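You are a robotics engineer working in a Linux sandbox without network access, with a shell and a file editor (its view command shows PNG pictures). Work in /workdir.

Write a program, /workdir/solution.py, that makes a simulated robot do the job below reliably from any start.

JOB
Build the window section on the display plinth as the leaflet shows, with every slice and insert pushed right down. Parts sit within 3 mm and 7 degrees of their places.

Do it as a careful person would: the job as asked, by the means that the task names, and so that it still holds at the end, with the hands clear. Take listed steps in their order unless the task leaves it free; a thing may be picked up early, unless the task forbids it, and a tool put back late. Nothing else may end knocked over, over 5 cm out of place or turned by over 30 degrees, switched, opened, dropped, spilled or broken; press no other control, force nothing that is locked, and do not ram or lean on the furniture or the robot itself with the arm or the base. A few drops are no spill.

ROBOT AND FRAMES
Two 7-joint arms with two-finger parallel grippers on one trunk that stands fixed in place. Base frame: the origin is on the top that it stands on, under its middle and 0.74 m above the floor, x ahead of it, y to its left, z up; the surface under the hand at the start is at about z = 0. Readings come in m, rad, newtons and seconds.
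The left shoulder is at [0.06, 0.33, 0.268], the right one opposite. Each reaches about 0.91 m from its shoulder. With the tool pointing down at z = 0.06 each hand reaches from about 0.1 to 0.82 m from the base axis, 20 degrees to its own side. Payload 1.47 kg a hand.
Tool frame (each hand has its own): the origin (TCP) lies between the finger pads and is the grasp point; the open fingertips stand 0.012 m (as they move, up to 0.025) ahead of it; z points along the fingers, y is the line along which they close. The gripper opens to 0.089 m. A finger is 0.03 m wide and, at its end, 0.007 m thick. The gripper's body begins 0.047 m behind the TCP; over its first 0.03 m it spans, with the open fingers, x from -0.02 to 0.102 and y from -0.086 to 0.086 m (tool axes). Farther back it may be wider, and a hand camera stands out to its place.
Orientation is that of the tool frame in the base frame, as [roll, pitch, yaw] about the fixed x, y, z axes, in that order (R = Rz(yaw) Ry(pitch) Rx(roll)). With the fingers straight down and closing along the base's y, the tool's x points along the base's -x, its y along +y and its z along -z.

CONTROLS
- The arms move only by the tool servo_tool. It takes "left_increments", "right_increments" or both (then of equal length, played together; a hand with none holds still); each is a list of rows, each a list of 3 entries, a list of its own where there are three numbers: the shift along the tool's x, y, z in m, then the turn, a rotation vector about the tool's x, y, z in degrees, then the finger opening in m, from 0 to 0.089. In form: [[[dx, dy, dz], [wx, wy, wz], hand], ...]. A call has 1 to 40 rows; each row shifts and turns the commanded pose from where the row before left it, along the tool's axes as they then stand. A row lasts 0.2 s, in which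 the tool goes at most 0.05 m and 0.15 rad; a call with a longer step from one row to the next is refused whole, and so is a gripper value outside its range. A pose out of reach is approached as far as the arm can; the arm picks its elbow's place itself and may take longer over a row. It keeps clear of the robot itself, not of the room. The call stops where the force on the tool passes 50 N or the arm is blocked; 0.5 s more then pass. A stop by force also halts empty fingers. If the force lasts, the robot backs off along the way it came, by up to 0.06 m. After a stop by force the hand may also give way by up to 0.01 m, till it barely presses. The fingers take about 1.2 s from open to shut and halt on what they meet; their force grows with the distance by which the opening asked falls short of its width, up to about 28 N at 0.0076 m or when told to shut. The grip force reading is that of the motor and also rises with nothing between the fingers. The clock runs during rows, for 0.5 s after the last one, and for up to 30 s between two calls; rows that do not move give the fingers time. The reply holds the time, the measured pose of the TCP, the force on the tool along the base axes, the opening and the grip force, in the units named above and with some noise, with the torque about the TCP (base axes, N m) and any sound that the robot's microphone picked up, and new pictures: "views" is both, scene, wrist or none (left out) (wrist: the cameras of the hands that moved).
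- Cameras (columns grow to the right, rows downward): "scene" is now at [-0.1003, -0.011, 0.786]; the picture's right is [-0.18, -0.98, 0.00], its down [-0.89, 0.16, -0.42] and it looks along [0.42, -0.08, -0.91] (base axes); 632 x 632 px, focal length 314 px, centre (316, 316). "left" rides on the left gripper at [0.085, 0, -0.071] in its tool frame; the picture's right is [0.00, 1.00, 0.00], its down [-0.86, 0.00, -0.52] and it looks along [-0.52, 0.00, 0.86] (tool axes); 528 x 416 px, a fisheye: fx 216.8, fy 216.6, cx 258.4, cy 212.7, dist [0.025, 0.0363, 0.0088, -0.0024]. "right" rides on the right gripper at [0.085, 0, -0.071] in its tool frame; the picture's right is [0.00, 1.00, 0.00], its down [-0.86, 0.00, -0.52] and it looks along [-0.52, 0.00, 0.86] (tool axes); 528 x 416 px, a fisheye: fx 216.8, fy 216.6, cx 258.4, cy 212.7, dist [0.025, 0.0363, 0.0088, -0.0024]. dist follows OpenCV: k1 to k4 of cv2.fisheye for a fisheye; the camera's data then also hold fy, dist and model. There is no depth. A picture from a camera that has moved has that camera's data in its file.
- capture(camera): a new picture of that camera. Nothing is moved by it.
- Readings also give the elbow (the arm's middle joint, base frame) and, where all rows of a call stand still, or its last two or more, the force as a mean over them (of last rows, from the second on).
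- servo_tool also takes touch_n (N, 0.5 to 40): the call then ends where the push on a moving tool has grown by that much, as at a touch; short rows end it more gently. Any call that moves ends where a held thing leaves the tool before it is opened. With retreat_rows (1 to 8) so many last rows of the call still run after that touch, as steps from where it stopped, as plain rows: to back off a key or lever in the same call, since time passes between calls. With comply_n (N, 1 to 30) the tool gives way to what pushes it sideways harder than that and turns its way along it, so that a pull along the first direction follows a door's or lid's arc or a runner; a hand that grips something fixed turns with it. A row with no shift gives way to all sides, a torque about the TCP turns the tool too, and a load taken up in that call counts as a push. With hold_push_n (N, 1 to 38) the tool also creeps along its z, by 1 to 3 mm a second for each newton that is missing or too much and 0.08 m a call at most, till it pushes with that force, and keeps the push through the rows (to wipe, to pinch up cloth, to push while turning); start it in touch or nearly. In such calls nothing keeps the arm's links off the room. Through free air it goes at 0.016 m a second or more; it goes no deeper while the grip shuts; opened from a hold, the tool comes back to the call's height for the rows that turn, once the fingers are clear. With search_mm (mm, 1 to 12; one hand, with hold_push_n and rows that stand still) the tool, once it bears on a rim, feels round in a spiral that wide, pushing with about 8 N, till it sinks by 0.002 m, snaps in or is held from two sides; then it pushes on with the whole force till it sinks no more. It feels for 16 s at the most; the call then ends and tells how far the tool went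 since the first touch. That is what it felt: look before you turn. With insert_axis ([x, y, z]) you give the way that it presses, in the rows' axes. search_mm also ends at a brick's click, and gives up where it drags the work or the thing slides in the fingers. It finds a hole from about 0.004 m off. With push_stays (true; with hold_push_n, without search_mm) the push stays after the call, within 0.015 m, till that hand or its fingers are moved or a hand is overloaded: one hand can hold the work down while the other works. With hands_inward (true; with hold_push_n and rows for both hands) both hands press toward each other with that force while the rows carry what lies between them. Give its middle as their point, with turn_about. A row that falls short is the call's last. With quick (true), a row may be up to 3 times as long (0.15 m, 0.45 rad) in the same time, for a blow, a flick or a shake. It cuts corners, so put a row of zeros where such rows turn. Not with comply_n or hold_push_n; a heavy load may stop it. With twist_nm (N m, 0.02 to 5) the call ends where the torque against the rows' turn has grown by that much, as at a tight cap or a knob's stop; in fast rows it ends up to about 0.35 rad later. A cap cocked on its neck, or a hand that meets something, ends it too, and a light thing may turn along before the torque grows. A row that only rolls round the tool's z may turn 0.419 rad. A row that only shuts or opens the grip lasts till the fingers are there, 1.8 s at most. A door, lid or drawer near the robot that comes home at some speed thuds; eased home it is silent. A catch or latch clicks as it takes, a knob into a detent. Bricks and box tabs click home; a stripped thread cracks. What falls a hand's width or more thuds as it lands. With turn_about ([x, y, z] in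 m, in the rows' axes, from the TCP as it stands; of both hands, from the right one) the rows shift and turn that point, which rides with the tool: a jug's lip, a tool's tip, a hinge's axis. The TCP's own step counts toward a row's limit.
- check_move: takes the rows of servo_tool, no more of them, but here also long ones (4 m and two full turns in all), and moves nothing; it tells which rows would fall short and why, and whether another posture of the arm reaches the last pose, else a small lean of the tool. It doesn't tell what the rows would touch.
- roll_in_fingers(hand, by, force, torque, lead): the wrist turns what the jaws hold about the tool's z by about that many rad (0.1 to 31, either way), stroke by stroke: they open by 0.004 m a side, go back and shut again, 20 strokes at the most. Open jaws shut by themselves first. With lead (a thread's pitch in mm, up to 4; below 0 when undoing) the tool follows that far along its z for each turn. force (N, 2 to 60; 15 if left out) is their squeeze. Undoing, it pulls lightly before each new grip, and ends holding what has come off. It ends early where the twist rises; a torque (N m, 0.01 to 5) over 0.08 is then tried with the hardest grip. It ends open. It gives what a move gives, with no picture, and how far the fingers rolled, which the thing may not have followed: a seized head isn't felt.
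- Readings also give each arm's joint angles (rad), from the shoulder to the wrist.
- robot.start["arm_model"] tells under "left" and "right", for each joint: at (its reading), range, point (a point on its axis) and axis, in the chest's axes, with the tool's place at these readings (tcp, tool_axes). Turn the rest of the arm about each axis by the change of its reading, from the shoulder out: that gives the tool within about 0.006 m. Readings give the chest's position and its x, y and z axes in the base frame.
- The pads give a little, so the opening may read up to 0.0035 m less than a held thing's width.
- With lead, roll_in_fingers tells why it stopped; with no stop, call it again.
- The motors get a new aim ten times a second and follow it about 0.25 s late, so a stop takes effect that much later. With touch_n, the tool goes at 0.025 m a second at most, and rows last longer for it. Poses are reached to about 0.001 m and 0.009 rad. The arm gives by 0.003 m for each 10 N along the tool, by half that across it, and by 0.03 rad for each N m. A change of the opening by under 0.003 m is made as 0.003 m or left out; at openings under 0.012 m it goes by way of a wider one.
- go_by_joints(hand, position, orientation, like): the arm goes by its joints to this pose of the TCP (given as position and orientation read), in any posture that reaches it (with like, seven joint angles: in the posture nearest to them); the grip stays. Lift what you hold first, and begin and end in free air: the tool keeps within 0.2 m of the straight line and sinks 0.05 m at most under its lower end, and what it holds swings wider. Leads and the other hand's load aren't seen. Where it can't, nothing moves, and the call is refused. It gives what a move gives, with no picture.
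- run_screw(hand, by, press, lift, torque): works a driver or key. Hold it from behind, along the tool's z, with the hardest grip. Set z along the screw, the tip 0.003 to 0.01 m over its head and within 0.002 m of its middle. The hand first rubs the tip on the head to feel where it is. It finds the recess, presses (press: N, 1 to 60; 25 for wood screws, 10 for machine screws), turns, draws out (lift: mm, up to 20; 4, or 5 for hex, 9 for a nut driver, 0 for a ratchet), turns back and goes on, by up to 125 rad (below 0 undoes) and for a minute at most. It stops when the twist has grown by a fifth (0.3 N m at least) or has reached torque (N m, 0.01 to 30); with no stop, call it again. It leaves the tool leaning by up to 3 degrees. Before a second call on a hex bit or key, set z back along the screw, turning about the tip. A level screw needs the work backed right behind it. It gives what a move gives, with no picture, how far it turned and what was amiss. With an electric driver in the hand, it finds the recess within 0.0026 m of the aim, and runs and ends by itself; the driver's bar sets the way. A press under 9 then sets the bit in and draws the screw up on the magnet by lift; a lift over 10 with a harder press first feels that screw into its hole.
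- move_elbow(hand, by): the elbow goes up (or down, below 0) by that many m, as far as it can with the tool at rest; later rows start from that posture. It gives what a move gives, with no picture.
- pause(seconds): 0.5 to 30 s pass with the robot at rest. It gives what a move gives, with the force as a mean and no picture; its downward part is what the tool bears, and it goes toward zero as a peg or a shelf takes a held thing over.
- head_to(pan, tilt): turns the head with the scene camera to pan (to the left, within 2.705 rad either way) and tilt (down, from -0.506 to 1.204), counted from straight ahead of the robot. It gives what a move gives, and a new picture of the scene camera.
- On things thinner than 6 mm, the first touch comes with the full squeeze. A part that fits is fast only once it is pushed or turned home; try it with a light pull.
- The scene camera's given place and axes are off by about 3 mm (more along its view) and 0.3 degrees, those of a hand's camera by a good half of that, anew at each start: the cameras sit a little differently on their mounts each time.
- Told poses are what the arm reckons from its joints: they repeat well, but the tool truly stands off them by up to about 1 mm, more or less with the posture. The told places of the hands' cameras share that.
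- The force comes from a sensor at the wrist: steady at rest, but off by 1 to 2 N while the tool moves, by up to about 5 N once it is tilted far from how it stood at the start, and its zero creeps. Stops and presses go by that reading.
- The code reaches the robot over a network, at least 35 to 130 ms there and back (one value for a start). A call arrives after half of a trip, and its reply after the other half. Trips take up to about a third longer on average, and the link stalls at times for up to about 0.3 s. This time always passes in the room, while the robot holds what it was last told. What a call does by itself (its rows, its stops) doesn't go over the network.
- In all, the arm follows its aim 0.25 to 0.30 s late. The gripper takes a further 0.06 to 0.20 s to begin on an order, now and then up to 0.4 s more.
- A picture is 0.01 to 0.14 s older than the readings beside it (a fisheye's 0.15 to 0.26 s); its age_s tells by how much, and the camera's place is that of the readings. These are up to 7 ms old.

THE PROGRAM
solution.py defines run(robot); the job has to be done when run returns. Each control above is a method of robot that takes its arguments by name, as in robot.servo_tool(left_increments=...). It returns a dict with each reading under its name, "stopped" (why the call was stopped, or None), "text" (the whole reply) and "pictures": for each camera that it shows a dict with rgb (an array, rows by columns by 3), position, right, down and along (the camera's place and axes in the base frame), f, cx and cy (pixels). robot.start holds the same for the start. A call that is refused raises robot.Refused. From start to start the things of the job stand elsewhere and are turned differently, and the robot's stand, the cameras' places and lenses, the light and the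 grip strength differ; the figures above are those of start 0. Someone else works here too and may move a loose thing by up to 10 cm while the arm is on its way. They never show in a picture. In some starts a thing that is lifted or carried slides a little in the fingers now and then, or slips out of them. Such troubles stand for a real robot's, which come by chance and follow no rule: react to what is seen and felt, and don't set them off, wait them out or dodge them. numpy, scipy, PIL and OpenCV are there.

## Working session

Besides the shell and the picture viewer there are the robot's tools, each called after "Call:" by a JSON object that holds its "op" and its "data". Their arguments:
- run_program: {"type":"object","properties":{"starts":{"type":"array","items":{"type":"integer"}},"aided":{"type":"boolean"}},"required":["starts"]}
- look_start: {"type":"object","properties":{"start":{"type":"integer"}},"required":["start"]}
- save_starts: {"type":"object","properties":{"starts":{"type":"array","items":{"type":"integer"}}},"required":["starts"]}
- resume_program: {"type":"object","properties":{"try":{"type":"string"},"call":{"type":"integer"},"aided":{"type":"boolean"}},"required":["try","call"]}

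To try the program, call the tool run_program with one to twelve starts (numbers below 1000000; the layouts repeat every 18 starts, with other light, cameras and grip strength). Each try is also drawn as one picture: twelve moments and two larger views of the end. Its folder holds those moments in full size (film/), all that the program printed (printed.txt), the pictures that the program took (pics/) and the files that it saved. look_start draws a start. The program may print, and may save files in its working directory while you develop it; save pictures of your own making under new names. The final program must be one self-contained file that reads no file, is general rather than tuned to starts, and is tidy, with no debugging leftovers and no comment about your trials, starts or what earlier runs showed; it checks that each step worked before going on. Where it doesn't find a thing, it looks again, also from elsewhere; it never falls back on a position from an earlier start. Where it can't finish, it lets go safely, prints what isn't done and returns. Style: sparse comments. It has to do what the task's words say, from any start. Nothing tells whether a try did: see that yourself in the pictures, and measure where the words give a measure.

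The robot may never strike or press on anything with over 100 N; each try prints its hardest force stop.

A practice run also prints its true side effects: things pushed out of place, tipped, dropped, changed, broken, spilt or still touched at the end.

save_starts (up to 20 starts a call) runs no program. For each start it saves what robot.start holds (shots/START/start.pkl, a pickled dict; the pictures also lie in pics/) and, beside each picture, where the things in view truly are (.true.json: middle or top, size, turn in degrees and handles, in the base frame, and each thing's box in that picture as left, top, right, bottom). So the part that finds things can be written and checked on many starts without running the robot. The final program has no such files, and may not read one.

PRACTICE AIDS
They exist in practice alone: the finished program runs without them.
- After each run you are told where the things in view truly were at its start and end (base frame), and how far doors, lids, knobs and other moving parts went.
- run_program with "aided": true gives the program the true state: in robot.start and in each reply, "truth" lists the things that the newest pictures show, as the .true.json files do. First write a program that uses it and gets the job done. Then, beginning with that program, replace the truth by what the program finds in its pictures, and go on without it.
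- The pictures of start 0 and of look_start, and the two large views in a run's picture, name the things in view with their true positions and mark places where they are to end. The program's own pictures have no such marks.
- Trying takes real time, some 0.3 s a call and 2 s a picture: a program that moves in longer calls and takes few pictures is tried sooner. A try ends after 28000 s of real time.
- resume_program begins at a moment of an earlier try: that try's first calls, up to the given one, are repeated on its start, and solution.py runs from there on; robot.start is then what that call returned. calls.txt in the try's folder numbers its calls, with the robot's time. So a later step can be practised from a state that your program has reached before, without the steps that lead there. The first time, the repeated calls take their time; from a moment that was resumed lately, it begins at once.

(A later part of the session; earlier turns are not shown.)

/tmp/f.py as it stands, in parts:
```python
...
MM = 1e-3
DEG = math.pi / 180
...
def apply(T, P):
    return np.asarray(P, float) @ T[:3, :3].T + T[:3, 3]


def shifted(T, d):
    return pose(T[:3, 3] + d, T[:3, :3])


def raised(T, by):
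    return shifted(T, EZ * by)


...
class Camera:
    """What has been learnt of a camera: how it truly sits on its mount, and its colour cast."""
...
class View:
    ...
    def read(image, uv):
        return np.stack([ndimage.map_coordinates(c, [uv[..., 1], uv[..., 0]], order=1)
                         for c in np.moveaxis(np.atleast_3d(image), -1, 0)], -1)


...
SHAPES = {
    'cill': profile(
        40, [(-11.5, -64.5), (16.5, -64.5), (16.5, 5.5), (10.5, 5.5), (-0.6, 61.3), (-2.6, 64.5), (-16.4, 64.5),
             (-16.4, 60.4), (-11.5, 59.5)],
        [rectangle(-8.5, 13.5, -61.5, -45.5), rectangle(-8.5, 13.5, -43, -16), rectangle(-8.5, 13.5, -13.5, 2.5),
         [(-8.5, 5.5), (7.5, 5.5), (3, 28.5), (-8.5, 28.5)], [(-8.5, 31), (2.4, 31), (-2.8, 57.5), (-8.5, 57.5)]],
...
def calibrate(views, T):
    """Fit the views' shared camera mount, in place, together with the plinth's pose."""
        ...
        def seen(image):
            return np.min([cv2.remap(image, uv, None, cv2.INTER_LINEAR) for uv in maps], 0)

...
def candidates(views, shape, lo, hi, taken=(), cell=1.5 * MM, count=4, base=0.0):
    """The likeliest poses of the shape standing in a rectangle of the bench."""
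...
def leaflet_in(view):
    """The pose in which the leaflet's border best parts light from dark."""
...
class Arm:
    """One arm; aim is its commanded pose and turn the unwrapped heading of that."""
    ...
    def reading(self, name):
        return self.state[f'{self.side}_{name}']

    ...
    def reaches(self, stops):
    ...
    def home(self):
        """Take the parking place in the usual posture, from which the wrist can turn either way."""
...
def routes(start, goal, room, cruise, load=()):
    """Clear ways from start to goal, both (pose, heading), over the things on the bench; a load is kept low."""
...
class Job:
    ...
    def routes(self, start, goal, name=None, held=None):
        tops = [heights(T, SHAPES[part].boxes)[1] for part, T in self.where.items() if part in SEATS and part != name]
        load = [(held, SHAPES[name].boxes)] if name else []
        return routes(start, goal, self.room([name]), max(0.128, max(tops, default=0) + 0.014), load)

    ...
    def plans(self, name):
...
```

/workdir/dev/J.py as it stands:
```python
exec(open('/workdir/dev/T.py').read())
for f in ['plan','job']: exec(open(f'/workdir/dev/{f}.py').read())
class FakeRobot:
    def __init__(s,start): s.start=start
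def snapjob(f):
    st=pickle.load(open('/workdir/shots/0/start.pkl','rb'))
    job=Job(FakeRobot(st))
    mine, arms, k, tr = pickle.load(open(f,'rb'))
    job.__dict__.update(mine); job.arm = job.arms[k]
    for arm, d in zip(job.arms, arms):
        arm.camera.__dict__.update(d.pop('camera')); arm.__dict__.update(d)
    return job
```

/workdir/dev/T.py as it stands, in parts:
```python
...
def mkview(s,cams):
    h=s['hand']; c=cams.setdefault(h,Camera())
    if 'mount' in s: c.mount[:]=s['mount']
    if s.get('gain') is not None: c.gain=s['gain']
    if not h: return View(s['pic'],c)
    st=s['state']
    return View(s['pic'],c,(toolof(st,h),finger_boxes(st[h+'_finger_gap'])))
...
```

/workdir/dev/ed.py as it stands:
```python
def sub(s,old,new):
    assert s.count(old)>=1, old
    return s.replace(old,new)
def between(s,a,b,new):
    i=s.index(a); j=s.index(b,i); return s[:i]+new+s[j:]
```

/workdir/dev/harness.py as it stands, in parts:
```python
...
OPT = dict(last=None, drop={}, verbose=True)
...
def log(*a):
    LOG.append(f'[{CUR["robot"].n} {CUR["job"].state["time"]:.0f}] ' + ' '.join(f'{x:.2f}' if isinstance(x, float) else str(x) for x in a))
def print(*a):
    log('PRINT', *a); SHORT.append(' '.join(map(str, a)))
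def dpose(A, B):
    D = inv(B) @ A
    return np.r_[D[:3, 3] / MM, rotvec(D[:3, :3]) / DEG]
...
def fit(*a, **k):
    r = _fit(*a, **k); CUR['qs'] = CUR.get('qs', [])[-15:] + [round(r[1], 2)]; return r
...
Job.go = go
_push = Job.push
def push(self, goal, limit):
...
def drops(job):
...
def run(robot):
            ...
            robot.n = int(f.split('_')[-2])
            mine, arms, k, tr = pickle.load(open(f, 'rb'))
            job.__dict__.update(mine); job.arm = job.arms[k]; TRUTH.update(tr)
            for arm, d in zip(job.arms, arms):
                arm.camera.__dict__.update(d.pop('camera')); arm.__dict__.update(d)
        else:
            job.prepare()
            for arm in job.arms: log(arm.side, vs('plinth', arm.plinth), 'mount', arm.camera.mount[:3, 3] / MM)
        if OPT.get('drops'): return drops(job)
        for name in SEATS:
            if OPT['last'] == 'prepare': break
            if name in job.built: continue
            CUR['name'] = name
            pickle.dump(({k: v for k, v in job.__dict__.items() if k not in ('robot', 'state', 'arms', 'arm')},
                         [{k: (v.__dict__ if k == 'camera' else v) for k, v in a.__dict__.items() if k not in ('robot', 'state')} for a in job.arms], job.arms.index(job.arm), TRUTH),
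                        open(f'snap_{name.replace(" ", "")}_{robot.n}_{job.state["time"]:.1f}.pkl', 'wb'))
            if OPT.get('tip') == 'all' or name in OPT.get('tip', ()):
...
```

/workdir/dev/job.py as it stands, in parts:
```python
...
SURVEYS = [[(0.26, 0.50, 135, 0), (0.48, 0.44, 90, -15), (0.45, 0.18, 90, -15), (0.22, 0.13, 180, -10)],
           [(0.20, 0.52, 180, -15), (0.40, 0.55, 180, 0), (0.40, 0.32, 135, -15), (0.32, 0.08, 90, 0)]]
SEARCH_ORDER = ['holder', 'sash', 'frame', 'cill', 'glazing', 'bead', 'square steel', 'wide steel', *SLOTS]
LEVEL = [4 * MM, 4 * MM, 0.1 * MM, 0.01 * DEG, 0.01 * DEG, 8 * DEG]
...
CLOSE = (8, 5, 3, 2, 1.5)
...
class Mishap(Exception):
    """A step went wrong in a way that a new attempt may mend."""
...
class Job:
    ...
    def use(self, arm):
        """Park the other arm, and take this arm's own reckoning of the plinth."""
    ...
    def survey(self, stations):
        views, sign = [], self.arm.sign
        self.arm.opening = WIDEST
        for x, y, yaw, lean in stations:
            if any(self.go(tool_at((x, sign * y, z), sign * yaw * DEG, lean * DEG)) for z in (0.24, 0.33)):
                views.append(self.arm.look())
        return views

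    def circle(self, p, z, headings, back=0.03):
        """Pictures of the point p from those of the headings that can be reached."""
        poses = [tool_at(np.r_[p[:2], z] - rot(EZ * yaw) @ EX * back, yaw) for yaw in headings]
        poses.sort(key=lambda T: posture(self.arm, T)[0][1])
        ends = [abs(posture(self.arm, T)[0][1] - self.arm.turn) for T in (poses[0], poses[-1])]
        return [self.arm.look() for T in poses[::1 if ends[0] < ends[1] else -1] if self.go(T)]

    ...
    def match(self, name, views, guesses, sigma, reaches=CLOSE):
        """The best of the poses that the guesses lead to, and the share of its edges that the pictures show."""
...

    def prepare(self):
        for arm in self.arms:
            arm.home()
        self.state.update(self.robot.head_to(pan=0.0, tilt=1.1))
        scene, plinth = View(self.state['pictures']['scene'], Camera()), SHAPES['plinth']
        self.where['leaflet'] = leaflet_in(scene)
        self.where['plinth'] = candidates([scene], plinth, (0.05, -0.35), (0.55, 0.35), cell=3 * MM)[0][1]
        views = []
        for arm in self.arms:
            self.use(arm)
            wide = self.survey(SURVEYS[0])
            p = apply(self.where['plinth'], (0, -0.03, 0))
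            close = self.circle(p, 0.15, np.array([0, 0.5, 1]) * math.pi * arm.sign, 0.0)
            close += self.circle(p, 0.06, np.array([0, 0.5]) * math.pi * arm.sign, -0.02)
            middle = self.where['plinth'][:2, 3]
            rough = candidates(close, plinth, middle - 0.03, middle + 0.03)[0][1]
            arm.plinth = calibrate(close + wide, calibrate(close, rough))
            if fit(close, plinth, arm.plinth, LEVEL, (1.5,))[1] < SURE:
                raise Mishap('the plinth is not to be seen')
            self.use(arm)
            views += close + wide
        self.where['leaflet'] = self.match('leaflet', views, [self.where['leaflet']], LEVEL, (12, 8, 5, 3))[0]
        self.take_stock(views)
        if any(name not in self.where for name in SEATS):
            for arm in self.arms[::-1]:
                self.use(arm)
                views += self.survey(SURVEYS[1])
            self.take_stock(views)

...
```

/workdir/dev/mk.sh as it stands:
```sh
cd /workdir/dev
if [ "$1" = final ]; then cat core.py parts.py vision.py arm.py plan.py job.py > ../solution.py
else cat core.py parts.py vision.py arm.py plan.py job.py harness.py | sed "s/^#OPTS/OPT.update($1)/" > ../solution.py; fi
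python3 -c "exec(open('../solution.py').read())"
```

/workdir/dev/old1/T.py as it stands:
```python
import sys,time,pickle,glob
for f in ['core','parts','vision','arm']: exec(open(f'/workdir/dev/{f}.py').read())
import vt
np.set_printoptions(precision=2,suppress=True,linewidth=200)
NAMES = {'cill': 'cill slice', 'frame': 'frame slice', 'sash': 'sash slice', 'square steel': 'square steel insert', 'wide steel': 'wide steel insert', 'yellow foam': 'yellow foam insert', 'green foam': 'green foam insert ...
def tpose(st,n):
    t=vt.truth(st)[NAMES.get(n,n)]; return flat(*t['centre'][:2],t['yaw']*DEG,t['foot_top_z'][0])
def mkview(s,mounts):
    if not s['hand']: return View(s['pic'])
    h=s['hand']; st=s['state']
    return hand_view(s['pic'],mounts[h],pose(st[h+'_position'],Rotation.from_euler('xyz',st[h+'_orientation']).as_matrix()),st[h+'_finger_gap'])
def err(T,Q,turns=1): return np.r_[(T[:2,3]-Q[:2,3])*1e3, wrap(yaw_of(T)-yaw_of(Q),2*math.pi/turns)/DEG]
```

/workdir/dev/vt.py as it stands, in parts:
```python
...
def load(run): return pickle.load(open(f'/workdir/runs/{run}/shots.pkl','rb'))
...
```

```bash
cd /workdir/dev; python3 - <<'E'
from ed import *
s=open('job.py').read()
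s=between(s,"    def prepare(self):","        self.where['leaflet'] = self.match(","""    def study_plinth(self):
        \"\"\"Set the arm's camera right by the plinth's pegs; returns the pictures taken.\"\"\"
        arm, plinth, wide = self.arm, SHAPES['plinth'], []
        for stations in SURVEYS:
            wide += self.survey(stations)
            if stations is not SURVEYS[0]:
                self.where['plinth'] = candidates(wide, plinth, *PLINTH_AREA)[0][1]
            p = apply(self.where['plinth'], (0, -0.03, 0))
            close = self.circle(p, 0.15, np.array([0, 0.5, 1]) * math.pi * arm.sign, 0.0)
            if close and fit(close, plinth, self.where['plinth'], LEVEL, (16, 12, *CLOSE))[1] > 0.15:
                close += self.circle(p, 0.06, np.array([0, 0.5]) * math.pi * arm.sign, -0.02)
                rough = candidates(close, plinth, *self.where['plinth'][:2, 3] + [[-0.03], [0.03]])[0][1]
                arm.plinth = calibrate(close + wide, calibrate(close, rough))
                if fit(close, plinth, arm.plinth, LEVEL, (1.5,))[1] > 0.28:
                    self.use(arm)
                    return close + wide
            arm.camera.mount[:] = np.eye(4)
        raise Mishap('the plinth is not to be seen')

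    def prepare(self):
        for arm in self.arms:
            arm.home()
        self.state.update(self.robot.head_to(pan=0.0, tilt=1.1))
        scene, views = View(self.state['pictures']['scene'], Camera()), []
        self.where['leaflet'] = leaflet_in(scene)
        self.where['plinth'] = candidates([scene], SHAPES['plinth'], *PLINTH_AREA, cell=3 * MM)[0][1]
        for arm in self.arms:
            self.use(arm)
            views += self.study_plinth()
""")
s=sub(s,"SEARCH_ORDER =","PLINTH_AREA = (0.05, -0.35), (0.55, 0.35)\nSEARCH_ORDER =")
open('job.py','w').write(s)
s=open('harness.py').read()
s=sub(s,"_push = Job.push","""_move = Arm.move
def move(arm, T, *a, **k):
    r = _move(arm, T, *a, **k)
    if not r and k.get('touch_n') == 4: log('   short of goal', dpose(arm.T, T), arm.state['stopped'], arm.reading('contact_force'))
    return r
Arm.move = move
_holding = Job.holding
def holding(self, grasp):
    r = _holding(self, grasp)
    if not r: log('   not holding', self.arm.gap / MM, grasp.width / MM)
    return r
Job.holding = holding
_push = Job.push""")
open('harness.py','w').write(s)
E
cat > t46.py <<'E'
exec(open('J.py').read())
for run in sorted(glob.glob('../runs/04[01]*'))+sorted(glob.glob('../runs/038*')):
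    A=pickle.load(open(f'{run}/shots.pkl','rb')); shape=SHAPES['plinth']; out=[]
    for h in ('right','left'):
        S=[s for s in A if s['hand']==h and s['tag'].startswith('prepare') and 'circle' in s['tag']][:3]; cams={}
        for s in S: s['mount']=np.eye(4)
        V=[mkview(s,cams) for s in S]; P=S[0]['where']['plinth']
        out+=[round(fit(V,shape,T,LEVEL,(16,12,*CLOSE))[1],2) for T in (P,shifted(P,(0.06,0.05,0)))]
    print(run[-11:],out)
E
python3 t46.py; sh mk.sh ""; ls ../runs/041_start74 ../runs/041_start79| grep "bead\|bridge"
```

```text
040_start49 [0.33, 0.01, 0.5, 0.02]
040_start55 [0.32, 0.01, 0.4, 0.01]
040_start61 [0.37, 0.02, 0.51, 0.02]
040_start63 [0.36, 0.01, 0.42, 0.02]
040_start65 [0.31, 0.01, 0.31, 0.02]
040_start66 [0.36, 0.01, 0.4, 0.02]
041_start72 [0.38, 0.01, 0.31, 0.01]
041_start73 [0.26, 0.01, 0.36, 0.01]
041_start74 [0.4, 0.01, 0.39, 0.01]
041_start75 [0.42, 0.02, 0.55, 0.02]
041_start76 [0.31, 0.01, 0.3, 0.01]
041_start77 [0.32, 0.01, 0.24, 0.01]
041_start78 [0.42, 0.02, 0.63, 0.02]
041_start79 [0.39, 0.02, 0.39, 0.02]
038_start46 [0.39, 0.01, 0.37, 0.01]
038_start49 [0.31, 0.01, 0.51, 0.02]
038_start52 [0.43, 0.02, 0.31, 0.01]
038_start55 [0.33, 0.01, 0.39, 0.01]
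038_start58 [0.48, 0.01, 0.41, 0.01]
038_start61 [0.35, 0.01, 0.45, 0.02]
snap_bead_474_728.9.pkl
snap_bridge_442_683.8.pkl
snap_bridge_419_615.6.pkl
```

```bash
cd /workdir/dev; sed -i 's/(16, 12, \*CLOSE))\[1\] > 0.15/(16, 12, *CLOSE))[1] > 0.08/' job.py; sh mk.sh ""
```

```text
(no output)
```

Call:
{"op": "resume_program", "data": {"try": "041_start74", "call": 474, "aided": true}}

```text
start 74: the program ran to its end; ended at 1220 s after 574 calls; force stops 0; side effects: none; picture: runs/042_start74/film.png
truly, at the start (base frame, m): cill slice middle [0.343, 0.138, 0.02], turned -54.0 degrees; frame slice middle [0.223, -0.317, 0.025], turned 177.0 degrees; sash slice middle [0.08, 0.166, 0.03], turned 82.0 degrees; bead slice middle [0.102, -0.425, 0.045], turned -121.0 degrees; glazing slice middle [0.345, -0.265, 0.038], turned 137.0 degrees; square steel insert middle [0.318, -0.382, 0.037], turned 46.0 degrees; wide steel insert middle [0.268, 0.315, 0.042], turned -112.0 degrees; yellow foam insert middle [0.328, -0.085, 0.04], turned -6.0 degrees; green foam insert middle [0.324, -0.127, 0.045], turned -6.0 degrees; blue glazing bridge middle [0.32, -0.167, 0.052], turned -96.0 degrees; leaflet middle [0.503, -0.229, 0.133], turned -92.0 degrees; insert holder middle [0.324, -0.127, 0.011], turned -96.0 degrees; display plinth middle [0.16, -0.1, 0.016], turned -90.0 degrees
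truly, at the end (base frame, m): cill slice middle [0.167, -0.004, 0.038], turned -90.0 degrees; frame slice middle [0.138, -0.059, 0.043], turned -90.0 degrees; sash slice middle [0.123, -0.108, 0.048], turned -90.0 degrees; bead slice middle [0.102, -0.425, 0.045], turned -121.0 degrees; glazing slice middle [0.126, -0.174, 0.056], turned -90.0 degrees; square steel insert middle [0.139, -0.056, 0.055], turned 90.0 degrees; wide steel insert middle [0.123, -0.108, 0.061], turned -90.0 degrees; yellow foam insert middle [0.113, -0.048, 0.053], turned 90.0 degrees; green foam insert middle [0.098, -0.107, 0.058], turned 90.0 degrees; blue glazing bridge middle [0.127, -0.135, 0.065], turned -90.0 degrees; leaflet middle [0.503, -0.229, 0.133], turned -92.0 degrees
bead: the fingers missed it; bead: it is out of reach; bead: no arm can take it; bead: no arm can take it; bead: no arm can take it; bead: no arm can take it; bead: it is out of reach; bead: no arm can take it; bead: no arm can take it; Stopped: the bead could not be fitted | built 9 real 742
```

```bash
cd /workdir/dev; grep -v locate ../runs/042_start74/log.txt | cut -c1-190 | head -36; python3 - <<'E'
exec(open('J.py').read())
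A=pickle.load(open('../runs/042_start74/shots.pkl','rb'))
for s in A[:4]: print(s['call'],s['tag'],np.array(s['state']['right_position'])/MM,s['state']['right_joint angles'],s['state']['right_elbow'])
st=pickle.load(open('/workdir/shots/0/start.pkl','rb')); print([j['range'] for j in st['arm_model']['right']['joints']] if 'joints' in st['arm_model']['right'] else st['arm_model']['right'])
E
```

```text
[476 729] --- bead right cost 4.1 w 0.02 lean 30->30 yaw -211->-180 short 11 final True up 1
[478 738]   match take bead 1 q 0.83 moved [ 0.7  0.1  0.  -0.  -0.   0.9] err [-0.6 -0.6  0.1] yaw 1.2 tilt 0/0
[481 743]    short of goal [-4.2 -0.5 -5.9  0.3 -0.1 -0.2] None [-0.5, 0.2, 0.4]
[482 744] PRINT bead: the fingers missed it
[486 744]    no go right [ 101.4 -395.6  170. ] -90 circle
[488 744]    stop: stopped in row 9 (right hand): the arm was blocked (hand on the robot' z 165.00
[488 748]    no go right [ 131.4 -425.6  170. ] 180 circle
[490 748]    stop: stopped in row 26 (right hand): the arm was blocked (arm near the robo z 170.10
[490 754]    no go right [ 101.4 -455.6  170. ] 90 circle
[494 754]    no go right [  71.4 -425.6  170. ] 0 circle
[500 761]    no go left [  71.4 -425.6  170. ] 0 circle
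[504 761]    no go left [ 101.4 -455.6  170. ] 90 circle
[508 761]    no go left [ 131.4 -425.6  170. ] 180 circle
[512 761]    no go left [ 101.4 -395.6  170. ] -90 circle
[512 761] PRINT bead: it is out of reach
[541 800]    no go right [ 480. -440.  240.] -90 <genexpr>
[562 827]   search bead q 0.84 err [-0.3  0.3  0. ] yaw 0.8 tilt 0/0
[566 827]    no go right [ 101.7 -394.7  170. ] -90 circle
[570 827]    no go right [ 131.7 -424.7  170. ] 180 circle
[577 837]    no go right [  71.7 -424.7  170. ] 0 circle
[583 844]    no go left [  71.7 -424.7  170. ] 0 circle
[587 844]    no go left [ 101.7 -454.7  170. ] 90 circle
[591 844]    no go left [ 131.7 -424.7  170. ] 180 circle
[595 844]    no go left [ 101.7 -394.7  170. ] -90 circle
[595 844]   search bead q 0.73 err [-0.9  0.4  0. ] yaw -1.5 tilt 0/0
[599 844]    no go right [ 143.6 -382.2  180. ] -135 circle
[609 884]    no go right [  58.7 -382.2  180. ] -45 circle
[609 884]   match find bead 3 q 0.77 moved  err [-0.8 -0.1  0.2] yaw 0.4 tilt 0/0
[621 884] PRINT bead: no arm can take it
[625 884]    no go right [  71.2 -425.1  170. ] 0 circle
[632 890]    no go right [ 131.2 -425.1  170. ] 180 circle
[636 890]    no go right [ 101.2 -395.1  170. ] -90 circle
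[642 898]    no go left [  71.2 -425.1  170. ] 0 circle
[646 898]    no go left [ 101.2 -455.1  170. ] 90 circle
[650 898]    no go left [ 131.2 -425.1  170. ] 180 circle
[654 898]    no go left [ 101.2 -395.1  170. ] -90 circle
478 transfer/transfer/take bead [ 104.  -426.1  133.6] [0.216, -1.347, -0.995, 2.88, -0.681, 1.943, 0.572] [-0.2029, -0.4329, 0.361]
515 find/survey bead [ 301.  -519.8  300.9] [-0.218, -0.639, -0.337, 2.361, -0.201, 1.393, -2.028] [-0.075, -0.3182, 0.5331]
518 find/survey bead [ 301.  -519.8  300.8] [-0.218, -0.639, -0.337, 2.361, -0.201, 1.393, -2.028] [-0.075, -0.3182, 0.5331]
521 find/survey bead [ 301.  -519.8  300.8] [-0.218, -0.639, -0.337, 2.361, -0.201, 1.393, -2.028] [-0.075, -0.3182, 0.5331]
{'at': [1.07704, -0.62326, -0.43581, 2.22233, -0.24993, 1.49941, -2.40821], 'range': [[-3.05433, 3.05433], [-2.02458, 2.05949], [-3.05433, 3.05433], [-0.05236, 3.15905], [-3.05433, 3.05433], [-1.65806, 3.10669], [-3.05433, 3.05433]], 'point': [[0.06, -0.33, 0.0], [0.06, -0.33, 0.0], [-0.0211, -0.4806, 0.2379], [0.0168, -0.4571, 0.2657], [0.2873, -0.2389, 0.3161], [0.2873, -0.2389, 0.3161], [0.3438, -0.1881, 0.2191]], 'axis': [[0.0, 0.0, 1.0], [-0.8805, 0.474, 0.0], [-0.2766, -0.514, 0.812], [-0.6357, 0.7315, 0.2464], [0.7408, 0.6679, -0.0716], [-0.6696, 0.7427, -0.0004], [0.0, -0.0004, -1.0]], 'slides': [False, False, False, False, False, False, False], 'tcp': [0.3438, -0.1881, 0.0693], 'tool_axes': [[-1.0, -0.0004, 0.0], [-0.0004, 1.0, -0.0004], [0.0, -0.0004, -1.0]]}
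```

```bash
cd /workdir/dev; python3 - <<'E'
from ed import *
s=open('harness.py').read()
s=sub(s,"        if OPT.get('drops'): return drops(job)","""        if OPT.get('probe'):
            name = OPT['probe']; seen = set()
            for plan in job.plans(name):
                if (plan.arm, plan.grasp) in seen: continue
                seen.add((plan.arm, plan.grasp)); arm = plan.arm; job.use(arm); P = plan.pick[0]
                R = list(job.routes((arm.aim, arm.turn), plan.pick))
                out = [[int(arm.reaches(r + [(raised(P, -m * MM), plan.pick[1])])) for m in (0, 6, 12, 20, 30)] for r in R[:2]]
                log(arm.side, f'cost {plan.cost:.1f} w {plan.grasp.width} lean {math.atan2(-P[2, 0], -P[2, 2]) / DEG:.0f} yaw {plan.pick[1] / DEG:.0f} final {plan.final} own {np.hypot(*((P[:3, 3] - 0.247 * P[:3, 2])[:2] - (0.06, -0.33))):.3f}', len(R), out)
            return
        if OPT.get('drops'): return drops(job)""")
open('harness.py','w').write(s)
E
sh mk.sh "probe='bead'"
```

```text
(no output)
```

Call:
{"op": "resume_program", "data": {"try": "041_start74", "call": 474, "aided": true}}

```text
start 74: the program ran to its end; ended at 733 s after 60 calls; force stops 0; side effects: none; picture: runs/043_start74/film.png
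truly, at the start (base frame, m): cill slice middle [0.343, 0.138, 0.02], turned -54.0 degrees; frame slice middle [0.223, -0.317, 0.025], turned 177.0 degrees; sash slice middle [0.08, 0.166, 0.03], turned 82.0 degrees; bead slice middle [0.102, -0.425, 0.045], turned -121.0 degrees; glazing slice middle [0.345, -0.265, 0.038], turned 137.0 degrees; square steel insert middle [0.318, -0.382, 0.037], turned 46.0 degrees; wide steel insert middle [0.268, 0.315, 0.042], turned -112.0 degrees; yellow foam insert middle [0.328, -0.085, 0.04], turned -6.0 degrees; green foam insert middle [0.324, -0.127, 0.045], turned -6.0 degrees; blue glazing bridge middle [0.32, -0.167, 0.052], turned -96.0 degrees; leaflet middle [0.503, -0.229, 0.133], turned -92.0 degrees; insert holder middle [0.324, -0.127, 0.011], turned -96.0 degrees; display plinth middle [0.16, -0.1, 0.016], turned -90.0 degrees
truly, at the end (base frame, m): cill slice middle [0.167, -0.004, 0.038], turned -90.0 degrees; frame slice middle [0.138, -0.059, 0.043], turned -90.0 degrees; sash slice middle [0.123, -0.108, 0.048], turned -90.0 degrees; glazing slice middle [0.126, -0.174, 0.056], turned -90.0 degrees; square steel insert middle [0.139, -0.056, 0.055], turned 90.0 degrees; wide steel insert middle [0.123, -0.108, 0.061], turned -90.0 degrees; yellow foam insert middle [0.113, -0.048, 0.053], turned 90.0 degrees; green foam insert middle [0.098, -0.107, 0.058], turned 90.0 degrees; blue glazing bridge middle [0.127, -0.135, 0.065], turned -90.0 degrees; display plinth middle [0.16, -0.1, 0.016], turned -90.0 degrees; insert holder middle [0.324, -0.127, 0.011], turned -96.0 degrees; leaflet middle [0.503, -0.229, 0.133], turned -92.0 degrees
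 | built 9 real 7
```

```bash
cd /workdir/dev; cat ../runs/043_start74/log.txt | cut -c1-160; grep -l "bead right" ../runs/*_start{2,20,38,56}/log.txt 2>/dev/null | xargs grep -h -F -e "--- bead" | cut -c1-140
```

```text
[484 729] right cost 4.1 w 0.02 lean 30 yaw -211 final True own 0.218 4 [[1, 1, 1, 1, 1], [1, 1, 1, 1, 1]]
[494 729] right cost 4.9 w 0.02 lean 45 yaw -211 final True own 0.270 4 [[1, 1, 1, 1, 1], [1, 1, 1, 1, 1]]
[504 729] right cost 6.3 w 0.023 lean 30 yaw -301 final False own 0.207 4 [[1, 1, 1, 1, 1], [1, 1, 1, 1, 1]]
[514 729] right cost 7.1 w 0.023 lean 45 yaw -301 final False own 0.258 4 [[1, 1, 1, 1, 1], [1, 1, 1, 1, 1]]
[524 729] right cost 7.4 w 0.023 lean -60 yaw -121 final False own 0.298 4 [[1, 1, 1, 1, 1], [1, 1, 1, 1, 1]]
[534 729] right cost 7.6 w 0.02 lean -60 yaw -31 final False own 0.311 4 [[1, 1, 1, 1, 1], [1, 1, 1, 1, 1]]
```

```bash
cd /workdir/dev; ls; wc -l core.py parts.py vision.py arm.py plan.py job.py; cat mk.sh
```

```text
J.py
T.py
arm.py
base.py
bundle.py
core.py
e1.py
e2.py
e3.py
e4.py
e5.py
ed.py
ex1.py
ex2.py
ex3.py
ex4.py
ex5.py
ex6.py
ex7.py
ex8.py
ex9.py
flt.py
harness.py
job.py
job0.py
job1.py
mk.sh
mk1.sh
mkeps.py
mkhand.py
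old1
old2
old3
old4
parts.py
plan.py
show.py
t1.py
t10.py
t11.py
t12.py
t13.py
t14.py
t15.py
t16.py
t17.py
t18.py
t19.py
t2.py
t20.py
t21.py
t22.py
t23.py
t24.py
t25.py
t26.py
t27.py
t3.py
t30.py
t31.py
t32.py
t33.py
t34.py
t35.py
t36.py
t37.py
t38.py
t39.py
t4.py
t40.py
t41.py
t42.py
t43.py
t44.py
t45.py
t46.py
t5.py
t6.py
t7.py
t8.py
t9.py
tmp.py
vision.py
vt.py
  322 core.py
   96 parts.py
  247 vision.py
  212 arm.py
  154 plan.py
  617 job.py
 1648 total
cd /workdir/dev
if [ "$1" = final ]; then cat core.py parts.py vision.py arm.py plan.py job.py > ../solution.py
else cat core.py parts.py vision.py arm.py plan.py job.py harness.py | sed "s/^#OPTS/OPT.update($1)/" > ../solution.py; fi
python3 -c "exec(open('../solution.py').read())"
```

```bash
cd /workdir/dev; cat core.py parts.py
```

```text
import collections
import contextlib
import copy
import functools
import itertools
import math

import cv2
import numpy as np
from numpy.linalg import inv
from scipy import ndimage, signal
from scipy.spatial.transform import Rotation

MM = 1e-3
DEG = math.pi / 180
EX, EY, EZ = np.eye(3)


# ---------------------------------------------------------------- poses

def rot(vec):
    return Rotation.from_rotvec(np.asarray(vec, float)).as_matrix()


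def rotvec(R):
    return Rotation.from_matrix(R).as_rotvec()


def pose(p=(0, 0, 0), R=None):
    T = np.eye(4)
    T[:3, 3] = p
    if R is not None:
        T[:3, :3] = R
    return T


def flat(x, y, yaw=0.0, z=0.0):
    return pose((x, y, z), rot(EZ * yaw))


def apply(T, P):
    return np.asarray(P, float) @ T[:3, :3].T + T[:3, 3]


def shifted(T, d):
    return pose(T[:3, 3] + d, T[:3, :3])


def raised(T, by):
    return shifted(T, EZ * by)


def yaw_of(T):
    return math.atan2(T[1, 0], T[0, 0])


def wrap(a, period=2 * math.pi):
    return (a + period / 2) % period - period / 2


def unit(v):
    return v / (np.linalg.norm(v, axis=-1, keepdims=True) + 1e-12)


def corners(box):
    return np.array([[x, y, z] for x in box[:, 0] for y in box[:, 1] for z in box[:, 2]])


def grid(lo, hi, cell, z=0.0):
    X, Y = np.meshgrid(np.arange(lo[0], hi[0], cell), np.arange(lo[1], hi[1], cell))
    return np.stack([X, Y, np.full_like(X, z)], -1)


def rectangle(x0, x1, y0, y1):
    return [(x0, y0), (x1, y0), (x1, y1), (x0, y1)]


# ---------------------------------------------------------------- shapes (sizes in mm)

OUTLINE, RIM, HOLE, CREASE = range(4)


class Shape:
    """Edges to match in pictures and boxes that fill the thing, in its own frame (origin under its middle)."""

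    def __init__(self, height, colour, turns=1):
        self.height, self.colour, self.turns = height * MM, colour, turns
        self.edges, self.boxes, self.mark = [], [], None

    def box(self, x0, x1, y0, y1, z0=0, z1=None):
        z1 = self.height / MM if z1 is None else z1
        self.boxes.append(np.array([[x0, y0, z0], [x1, y1, z1]]) * MM)
        return self

    def rim(self, polygon, kind=RIM, skip=(), foot=False):
        """Anticlockwise border of the bright top face, and with foot that of the opposite face too."""
        for z, normal in [(self.height / MM, EZ), (0, -EZ)][:1 + foot]:
            P = np.array([(x, y, z) for x, y in polygon]) * MM
            for i, (a, b) in enumerate(zip(P, np.roll(P, -1, 0))):
                if i not in skip:
                    self.edges.append((a, b, normal, unit(np.cross(b - a, EZ)) * (-1 if kind == HOLE else 1), kind))
        return self

    def loft(self, rings, skip=(), top=True):
        """Outline edges of the solid through anticlockwise rings, given as (polygon, z) from the foot up."""
        L = [np.array([(x, y, z) for x, y in polygon]) * MM for polygon, z in rings]
        n = len(L[0])
        N = [unit(np.cross(np.roll(a, -1, 0) - a, b - a)) for a, b in zip(L, L[1:])]
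        faces = [np.tile(-EZ, (n, 1))] + N + [np.tile(EZ, (n, 1))]
        for k, ring in enumerate(L):
            for i in range(n):
                if (top or k < len(N)) and (k > 0 or i not in skip):
                    self.edges.append((ring[i], ring[(i + 1) % n], faces[k][i], faces[k + 1][i], OUTLINE))
                if k < len(N) and np.cross(N[k][i - 1], N[k][i])[2] > 0 and i not in skip and (i - 1) % n not in skip:
                    self.edges.append((ring[i], L[k + 1][i], N[k][i - 1], N[k][i], OUTLINE))
        return self

    def strip(self, a, b, z0=0, z1=None):
        """The borders of a band that runs up a side between two points, given in anticlockwise order."""
        a, b = np.array([(*a, z0), (*b, z0)]) * MM
        up, along = EZ * (self.height if z1 is None else (z1 - z0) * MM), unit(b - a)
        borders = [(a, a + up, -along), (b, b + up, along), (a, b, -EZ), (a + up, b + up, EZ)]
        for start, end, outward in borders[:3 if z1 is None else 4]:
            self.edges.append((start, end, np.cross(along, EZ), outward, CREASE))
        return self

    def marked(self, colour, x0, x1, y0, y1, z0, z1):
        """Name the box by whose colour it is sought when it has tumbled, if that isn't its first box."""
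        self.mark = colour, np.array([[x0, y0, z0], [x1, y1, z1]]) * MM
        return self

    def sample(self, spacing=1.5 * MM, margin=0.8 * MM):
        rows = []
        for edge, (a, b, n1, n2, kind) in enumerate(self.edges):
            length = np.linalg.norm(b - a)
            t = (b - a) / length
            n = max(1, int((length - 2 * margin) / spacing))
            for s in margin + (np.arange(n) + 0.5) / n * (length - 2 * margin):
                rows.append([*(a + t * s), *t, *n1, *n2, kind, edge])
        rows = np.array(rows)
        self.points, self.tangent, self.n1, self.n2 = (rows[:, 3 * i:3 * i + 3] for i in range(4))
        self.kind, self.edge = rows[:, 12:].T.astype(int)
        return self

    def shaded(self):
        """The same with no face taken for bright, as in the shade of the fingers."""
        shape = copy.copy(self)
        shape.kind = np.where(self.kind == RIM, CREASE, self.kind)
        return shape

    def middle(self, T):
        return apply(T, (0, 0, self.height / 2))

    def upended(self, T):
        return T @ pose((0, 0, self.height), rot(EX * math.pi))


# ---------------------------------------------------------------- pictures

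MAT = np.array([-0.08, -0.07])
GAMMA = 2.2


def chroma(rgb):
    r, g, b = np.moveaxis(np.log(rgb + 6.0), -1, 0)
    return r - g, b - g


def likeness(rgb, colour):
    """How much each pixel has the named colour, from 0 to 1; white and steel are greys lighter than the deck."""
    r, b = chroma(rgb)
    if colour == 'red':
        m = (r - np.maximum(b, 0) - 0.3) / 0.26
    elif colour == 'yellow':
        m = np.min([(-b - 2.7 * r) / 0.15, (-b - 0.2) / 0.12, (r + 0.06) / 0.06], 0)
    elif colour == 'green':
        m = (-np.maximum(r, b) - 0.13) / 0.08
    elif colour == 'blue':
        m = (b - r - 0.3) / 0.3
    elif colour == 'wood':
        m = np.minimum(r - 0.06, -b - 0.14) / 0.1
    elif colour == 'pink':
        m = np.minimum(r - 0.14, b + 0.05) / 0.06
    else:
        m = np.min([(r + b - MAT.sum() - 0.02) / 0.08, (0.18 - np.hypot(r, b)) / 0.05,
                    (rgb[..., 1] / np.median(rgb[..., 1]) - 0.7) / 0.25], 0)
    return np.clip(m, 0, 1)


class Camera:
    """What has been learnt of a camera: how it truly sits on its mount, and its colour cast."""

    def __init__(self):
        self.mount, self.gain = np.eye(4), None


class View:
    def __init__(self, picture, camera, hand=None):
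        self.camera, self.blockers = camera, [hand] if hand else []
        axes = Rotation.from_matrix(np.column_stack([picture[k] for k in ('right', 'down', 'along')])).as_matrix()
        self.told = pose(picture['position'], axes)
        self.focal = np.array([picture['f'], picture.get('fy', picture['f'])])
        self.centre = np.array([picture['cx'], picture['cy']])
        self.dist = picture.get('dist')
        self.rgb = picture['rgb'].astype(np.float32)
        self.valid = np.pad(np.ones(np.subtract(self.rgb.shape[:2], 8), np.float32), 4)
        if hand:
            down, right = np.indices(self.valid.shape) - self.centre[::-1, None, None]
            self.valid *= (np.hypot(right, down) < 255) & (down < 132)
        if camera.gain is None:
            camera.gain = self.balance()
        self.rgb *= camera.gain
        self.light = self.rgb ** GAMMA

    @property
    def T(self):
        return self.told @ self.camera.mount

    def balance(self):
        """Gains that give the bench's mat its usual colour."""
        uv = self.project(grid((0.1, -0.55), (0.6, 0.5), 5 * MM).reshape(-1, 3))
        uv = uv[self.read(self.clear, uv)[:, 0] > 0.99]
        seen = np.column_stack(chroma(self.read(cv2.GaussianBlur(self.rgb, (0, 0), 1.5), uv)))
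        mat = np.median(seen, 0)
        for _ in range(3):
            mat = np.median(seen[np.argsort(np.linalg.norm(seen - mat, axis=1))[:len(seen) // 2]], 0)
        return np.exp(np.insert(MAT - mat, 1, 0)).astype(np.float32)

    def project(self, P):
        c = apply(inv(self.T), P)
        if self.dist is None:
            return c[..., :2] / np.maximum(c[..., 2:], 1e-3) * self.focal + self.centre
        r = np.hypot(c[..., 0], c[..., 1]) + 1e-12
        a = np.minimum(np.arctan2(r, c[..., 2]), 1.5)
        k, s = self.dist, a * a
        a = a * (1 + s * (k[0] + s * (k[1] + s * (k[2] + s * k[3]))))
        return c[..., :2] * (a / r)[..., None] * self.focal + self.centre

    def sees(self, P):
        """The share of the points that are in the picture and not behind the hand."""
        return self.read(self.clear, self.project(P)).mean()

    def clear(self):
        """The pixels that show the room and not the hand."""
        mask = self.valid.copy()
        for T, boxes in self.blockers:
            for box in boxes:
                hull = cv2.convexHull(self.project(apply(T, corners(box))).round().astype(np.int32))
                cv2.fillConvexPoly(mask, hull, 0.0)
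        return cv2.erode(mask, np.ones((5, 5)))

    @staticmethod
    def read(image, uv):
        return np.stack([ndimage.map_coordinates(c, [uv[..., 1], uv[..., 0]], order=1)
                         for c in np.moveaxis(np.atleast_3d(image), -1, 0)], -1)


def hidden(P, eye, T, boxes, grow):
    """Whether the boxes of a thing at T stand between the points and the eye."""
    Ti = inv(T)
    o = apply(Ti, P)
    d = apply(Ti, eye) - o
    d[np.abs(d) < 1e-9] = 1e-9
    out = np.zeros(len(P), bool)
    for lo, hi in boxes:
        a, b = (lo - grow - o) / d, (hi + grow - o) / d
        near, far = np.minimum(a, b).max(1), np.maximum(a, b).min(1)
        out |= (near < far) & (far > 0.01) & (near < 1)
    return out


def measure(view, shape, T, reach, blockers=()):
    """For each visible model point: its say, its place, px per m of shift, px to the edge seen, how clear that is,
    and how squarely it is seen. The points of one edge err together, so they share their say."""
    R, eye = T[:3, :3], view.T[:3, 3]
    P = apply(T, shape.points)
    n1, n2 = shape.n1 @ R.T, shape.n2 @ R.T
    ray = unit(eye - P)
    f1, f2 = (n1 * ray).sum(1), (n2 * ray).sum(1)
    rim = shape.kind != OUTLINE
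    bright = (shape.kind == HOLE) | (shape.kind == RIM) & (n1[:, 2] > 0.4)
    keep = np.where(rim, f1 > 0.1, f1 * f2 < 0)
    keep &= rim | ~hidden(P, eye, T, shape.boxes, -1.3 * MM)
    for Tb, boxes in [*view.blockers, *blockers]:
        keep &= ~hidden(P, eye, Tb, boxes, 0.5 * MM)
    uv = view.project(P)
    keep &= view.read(view.valid, uv)[:, 0] > 0.99
    index = np.flatnonzero(keep)
    P, uv, rim, bright = P[index], uv[index], rim[index], bright[index]
    J = np.stack([view.project(P + 1e-5 * e) - uv for e in np.eye(3)], -1) / 1e-5
    t = unit(np.einsum('nij,nj->ni', J, shape.tangent[index] @ R.T))
    n = t[:, ::-1] * [1, -1]
    outward = np.where(rim[:, None], n2[index], n1[index] + n2[index])
    n *= np.sign(np.einsum('ni,nij,nj->n', n, J, outward))[:, None]
    g = np.einsum('ni,nij->nj', n, J)

    s = np.arange(-math.ceil(reach) - 3, math.ceil(reach) + 3.1, 0.5)
    line = uv[:, None] + n[:, None] * s[:, None]
    light = sum(view.read(view.light, line + t[:, None] * k) for k in (-1, 0, 1)) / 3
    profile = light ** (1 / GAMMA)

    def steepness(values):
        slope = ndimage.gaussian_filter1d(values, 1.0, axis=1, order=1) * 2
        return np.where(bright[:, None], np.maximum(-slope.mean(2), 0), np.sqrt((slope ** 2).mean(2)))

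    strength, true = steepness(profile), steepness(light)
    score = strength / (strength + 12)
    if shape.colour not in ('white', 'steel'):
        like = likeness(profile, shape.colour)
        inner, outer = np.roll(like, 3, 1), np.roll(like, -3, 1)
        plain = 0.0 if shape.colour == 'red' or reach > 5 else 0.55
        score = score * (plain + (1 - plain) * np.where(rim[:, None], inner, np.clip(inner - outer, -1, 1)))
    peak = (strength >= np.roll(strength, 1, 1)) & (strength > np.roll(strength, -1, 1)) & (np.abs(s) <= reach)
    score = np.where(peak & (strength > 2.5), score, 0)
    best = np.clip(np.argmax(score * np.exp(-0.7 * (s / reach) ** 2), 1), 3, len(s) - 4)
    rows = np.arange(len(P))
    at = best - 2 + np.argmax([true[rows, best + k] for k in range(-2, 3)], 0)
    a, b, c = (true[rows, at + k] for k in (-1, 0, 1))
    d = s[at] + 0.25 * np.clip((a - c) / np.minimum(a - 2 * b + c, -1e-6), -1, 1)
    edge = shape.edge[index]
    return 1 / (1 + 0.1 * np.bincount(edge)[edge]), P, g, d, score[rows, best], np.where(rim, f1[index], 2.5)


# ---------------------------------------------------------------- the things of the job

def profile(height, outer, holes, boxes, gaskets=()):
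    shape = Shape(height, 'white').rim(outer, foot=True).loft([(outer, 0), (outer, height)], skip=gaskets, top=False)
    for hole in holes:
        shape.rim(hole, HOLE, foot=True)
    for box in boxes:
        shape.box(*box)
    return shape.sample()


def bar(width, depth, height, colour, bevel, wall=None):
    def ring(k):
        return rectangle(k - width / 2, width / 2 - k, k - depth / 2, depth / 2 - k)

    shape = Shape(height, colour, turns=4 if width == depth else 2)
    shape.loft([(ring(bevel), 0), (ring(0), 3), (ring(0), height - 3), (ring(bevel), height)])
    if wall:
        shape.rim(ring(wall), HOLE, foot=True)
    return shape.box(-width / 2, width / 2, -depth / 2, depth / 2).sample()


def glazing_unit():
    outer = rectangle(-35, 35, -14, 14)
    shape = Shape(75, 'white').rim(rectangle(-35, 35, 10, 14)).rim(rectangle(-35, 35, -14, -10))
    shape.rim(rectangle(-30, -22, -10, 10), skip=(0, 2), foot=True).loft([(outer, 0), (outer, 75)], top=False)
    shape.strip((-35, 10), (-35, -10)).strip((-22, -10), (-22, 10))
    for y, way in [(10, -1), (-10, 1)]:
        shape.strip(*[(-30, y), (-22, y)][::way]).strip(*[(-2, 1.4 * y), (24, 1.4 * y)][::way], 26.5, 48.5)
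    return shape.box(-35, 35, -14, 14).marked('pink', -2, 24, 13, 15, 26.5, 48.5).sample()


def plinth_pegs():
    shape = Shape(30, 'red')
    for x0, x1, y0, y1 in [(-103.25, -82.25, -35, -9), (-74.25, -27.25, -3, 9.5), (-12.2, 28.8, -17, -6.5),
                           (36.6, 44.8, -67.45, -52.05), (77, 107.75, -42.45, -23.5)]:
        foot, top = rectangle(x0, x1, y0, y1), rectangle(x0 + 2.5, x1 - 2.5, y0 + 2.5, y1 - 2.5)
        shape.loft([(foot, 18), (foot, 26.2), (top, 30)]).rim(top).box(x0, x1, y0, y1, 18, 27)
    return shape.box(109.5, 115.5, -47, -19, 18, 31).sample()


SHAPES = {
    'cill': profile(
        40, [(-11.5, -64.5), (16.5, -64.5), (16.5, 5.5), (10.5, 5.5), (-0.6, 61.3), (-2.6, 64.5), (-16.4, 64.5),
             (-16.4, 60.4), (-11.5, 59.5)],
        [rectangle(-8.5, 13.5, -61.5, -45.5), rectangle(-8.5, 13.5, -43, -16), rectangle(-8.5, 13.5, -13.5, 2.5),
         [(-8.5, 5.5), (7.5, 5.5), (3, 28.5), (-8.5, 28.5)], [(-8.5, 31), (2.4, 31), (-2.8, 57.5), (-8.5, 57.5)]],
        [(-11.5, 16.5, -64.5, 5.5), (-11.5, 8, 5.5, 24), (-11.5, 4.2, 24, 43), (-11.5, 0.5, 43, 62),
         (-16.5, -2.6, 60, 64.5)],
    ).marked('white', -11.5, 12.5, -64.5, 64.5, 0, 40),
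    'frame': profile(
        50, [(-37, -35), (17, -35), (17, 21), (37, 21), (37, 27), (29, 35), (-37, 35)],
        [rectangle(-34, 14, 18.5, 32), rectangle(-34, -20.5, -16, 16), rectangle(-18, 14, -16, 16),
         rectangle(-34, 14, -32, -18.5), [(17, 24), (34, 24), (34, 26), (28, 32), (17, 32)]],
        [(-37, 17, -35, 35), (17, 35, 21, 33)], gaskets=(2,)),
    'sash': profile(
        60, [(-39, -34), (23, -34), (23, 20), (43, 20), (43, 25), (34, 34), (-25, 34), (-25, -22), (-43, -22),
             (-43, -30)],
        [rectangle(-22, 20, 19.5, 31), rectangle(-22, 20, -16, 17), rectangle(-22, 20, -31, -18.5),
         rectangle(-39.4, -25, -31, -25), [(23, 23), (40, 23), (40, 24), (33, 31), (23, 31)]],
        [(-25, 23, -34, 34), (23, 41, 20, 32), (-42, -25, -34, -22)], gaskets=(2, 7)),
    'square steel': bar(31, 31, 74, 'steel', 1.2, wall=1.8),
    'wide steel': bar(41, 32, 84, 'steel', 1.2, wall=1.8),
    'yellow foam': bar(47, 12, 70, 'yellow', 1.4),
    'green foam': bar(41, 11.5, 80, 'green', 1.4),
    'glazing': glazing_unit(),
    'bridge': bar(5, 28, 94, 'blue', 1.5),
    'bead': profile(90, [(-10, -11.2), (5, -11.2), (10, -2.2), (10, 11.2), (-10, 11.2)],
                    [rectangle(-7, 2.1, -8.2, 8.2)], [(-10, 10, -11.2, 11.2)]).strip((9.7, 12), (3.2, 12)).sample(),
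    'plinth': plinth_pegs(),
    'holder': bar(124, 62, 22, 'wood', 0.1),
    'leaflet': Shape(0, 'white').rim(rectangle(-210, 210, 0, 300)).box(-210, 210, 0, 300, -100, 0).sample(8 * MM),
}
DECK, SLOT = 18 * MM, 5 * MM
SLAB = [np.array([[-x, -y, 0], [x, y, z]]) * MM for x, y, z in [(125, 90, 18), (88, 107, 12), (141, 63, 12)]]
# The plinth is fixed to the bench, so the bench's top and the wall behind it are given in the plinth's frame.
TOP, WALL = np.array([[-0.64, -0.4, 0], [0.64, 0.42, 0]]), np.array([[-1, 0.45, 0], [1, 0.6, 1]])
SLOPE = pose(R=rot(EX * 62 * DEG))
SLOTS = {'yellow foam': flat(-42 * MM, 0, 90 * DEG, SLOT), 'green foam': flat(0, 0, 90 * DEG, SLOT),
         'bridge': flat(40 * MM, 0, 0, SLOT)}

# The leaflet's steps in order: what locates the part, and its place on that (mm).
SEATS = {
    'cill': ('plinth', -95.25, 7.5),
    'frame': ('plinth', -40.75, -22.0),
    'sash': ('plinth', 9.3, -37.0),
    'square steel': ('frame', -2.0, 0.0),
    'wide steel': ('sash', -1.0, 0.5),
    'yellow foam': ('frame', -10.0, -25.25),
    'green foam': ('sash', -1.0, -24.75),
    'glazing': ('plinth', 74.0, -33.0),
    'bridge': ('plinth', 35.7, -33.0),
    'bead': ('plinth', 43.15, -59.75),
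}
```

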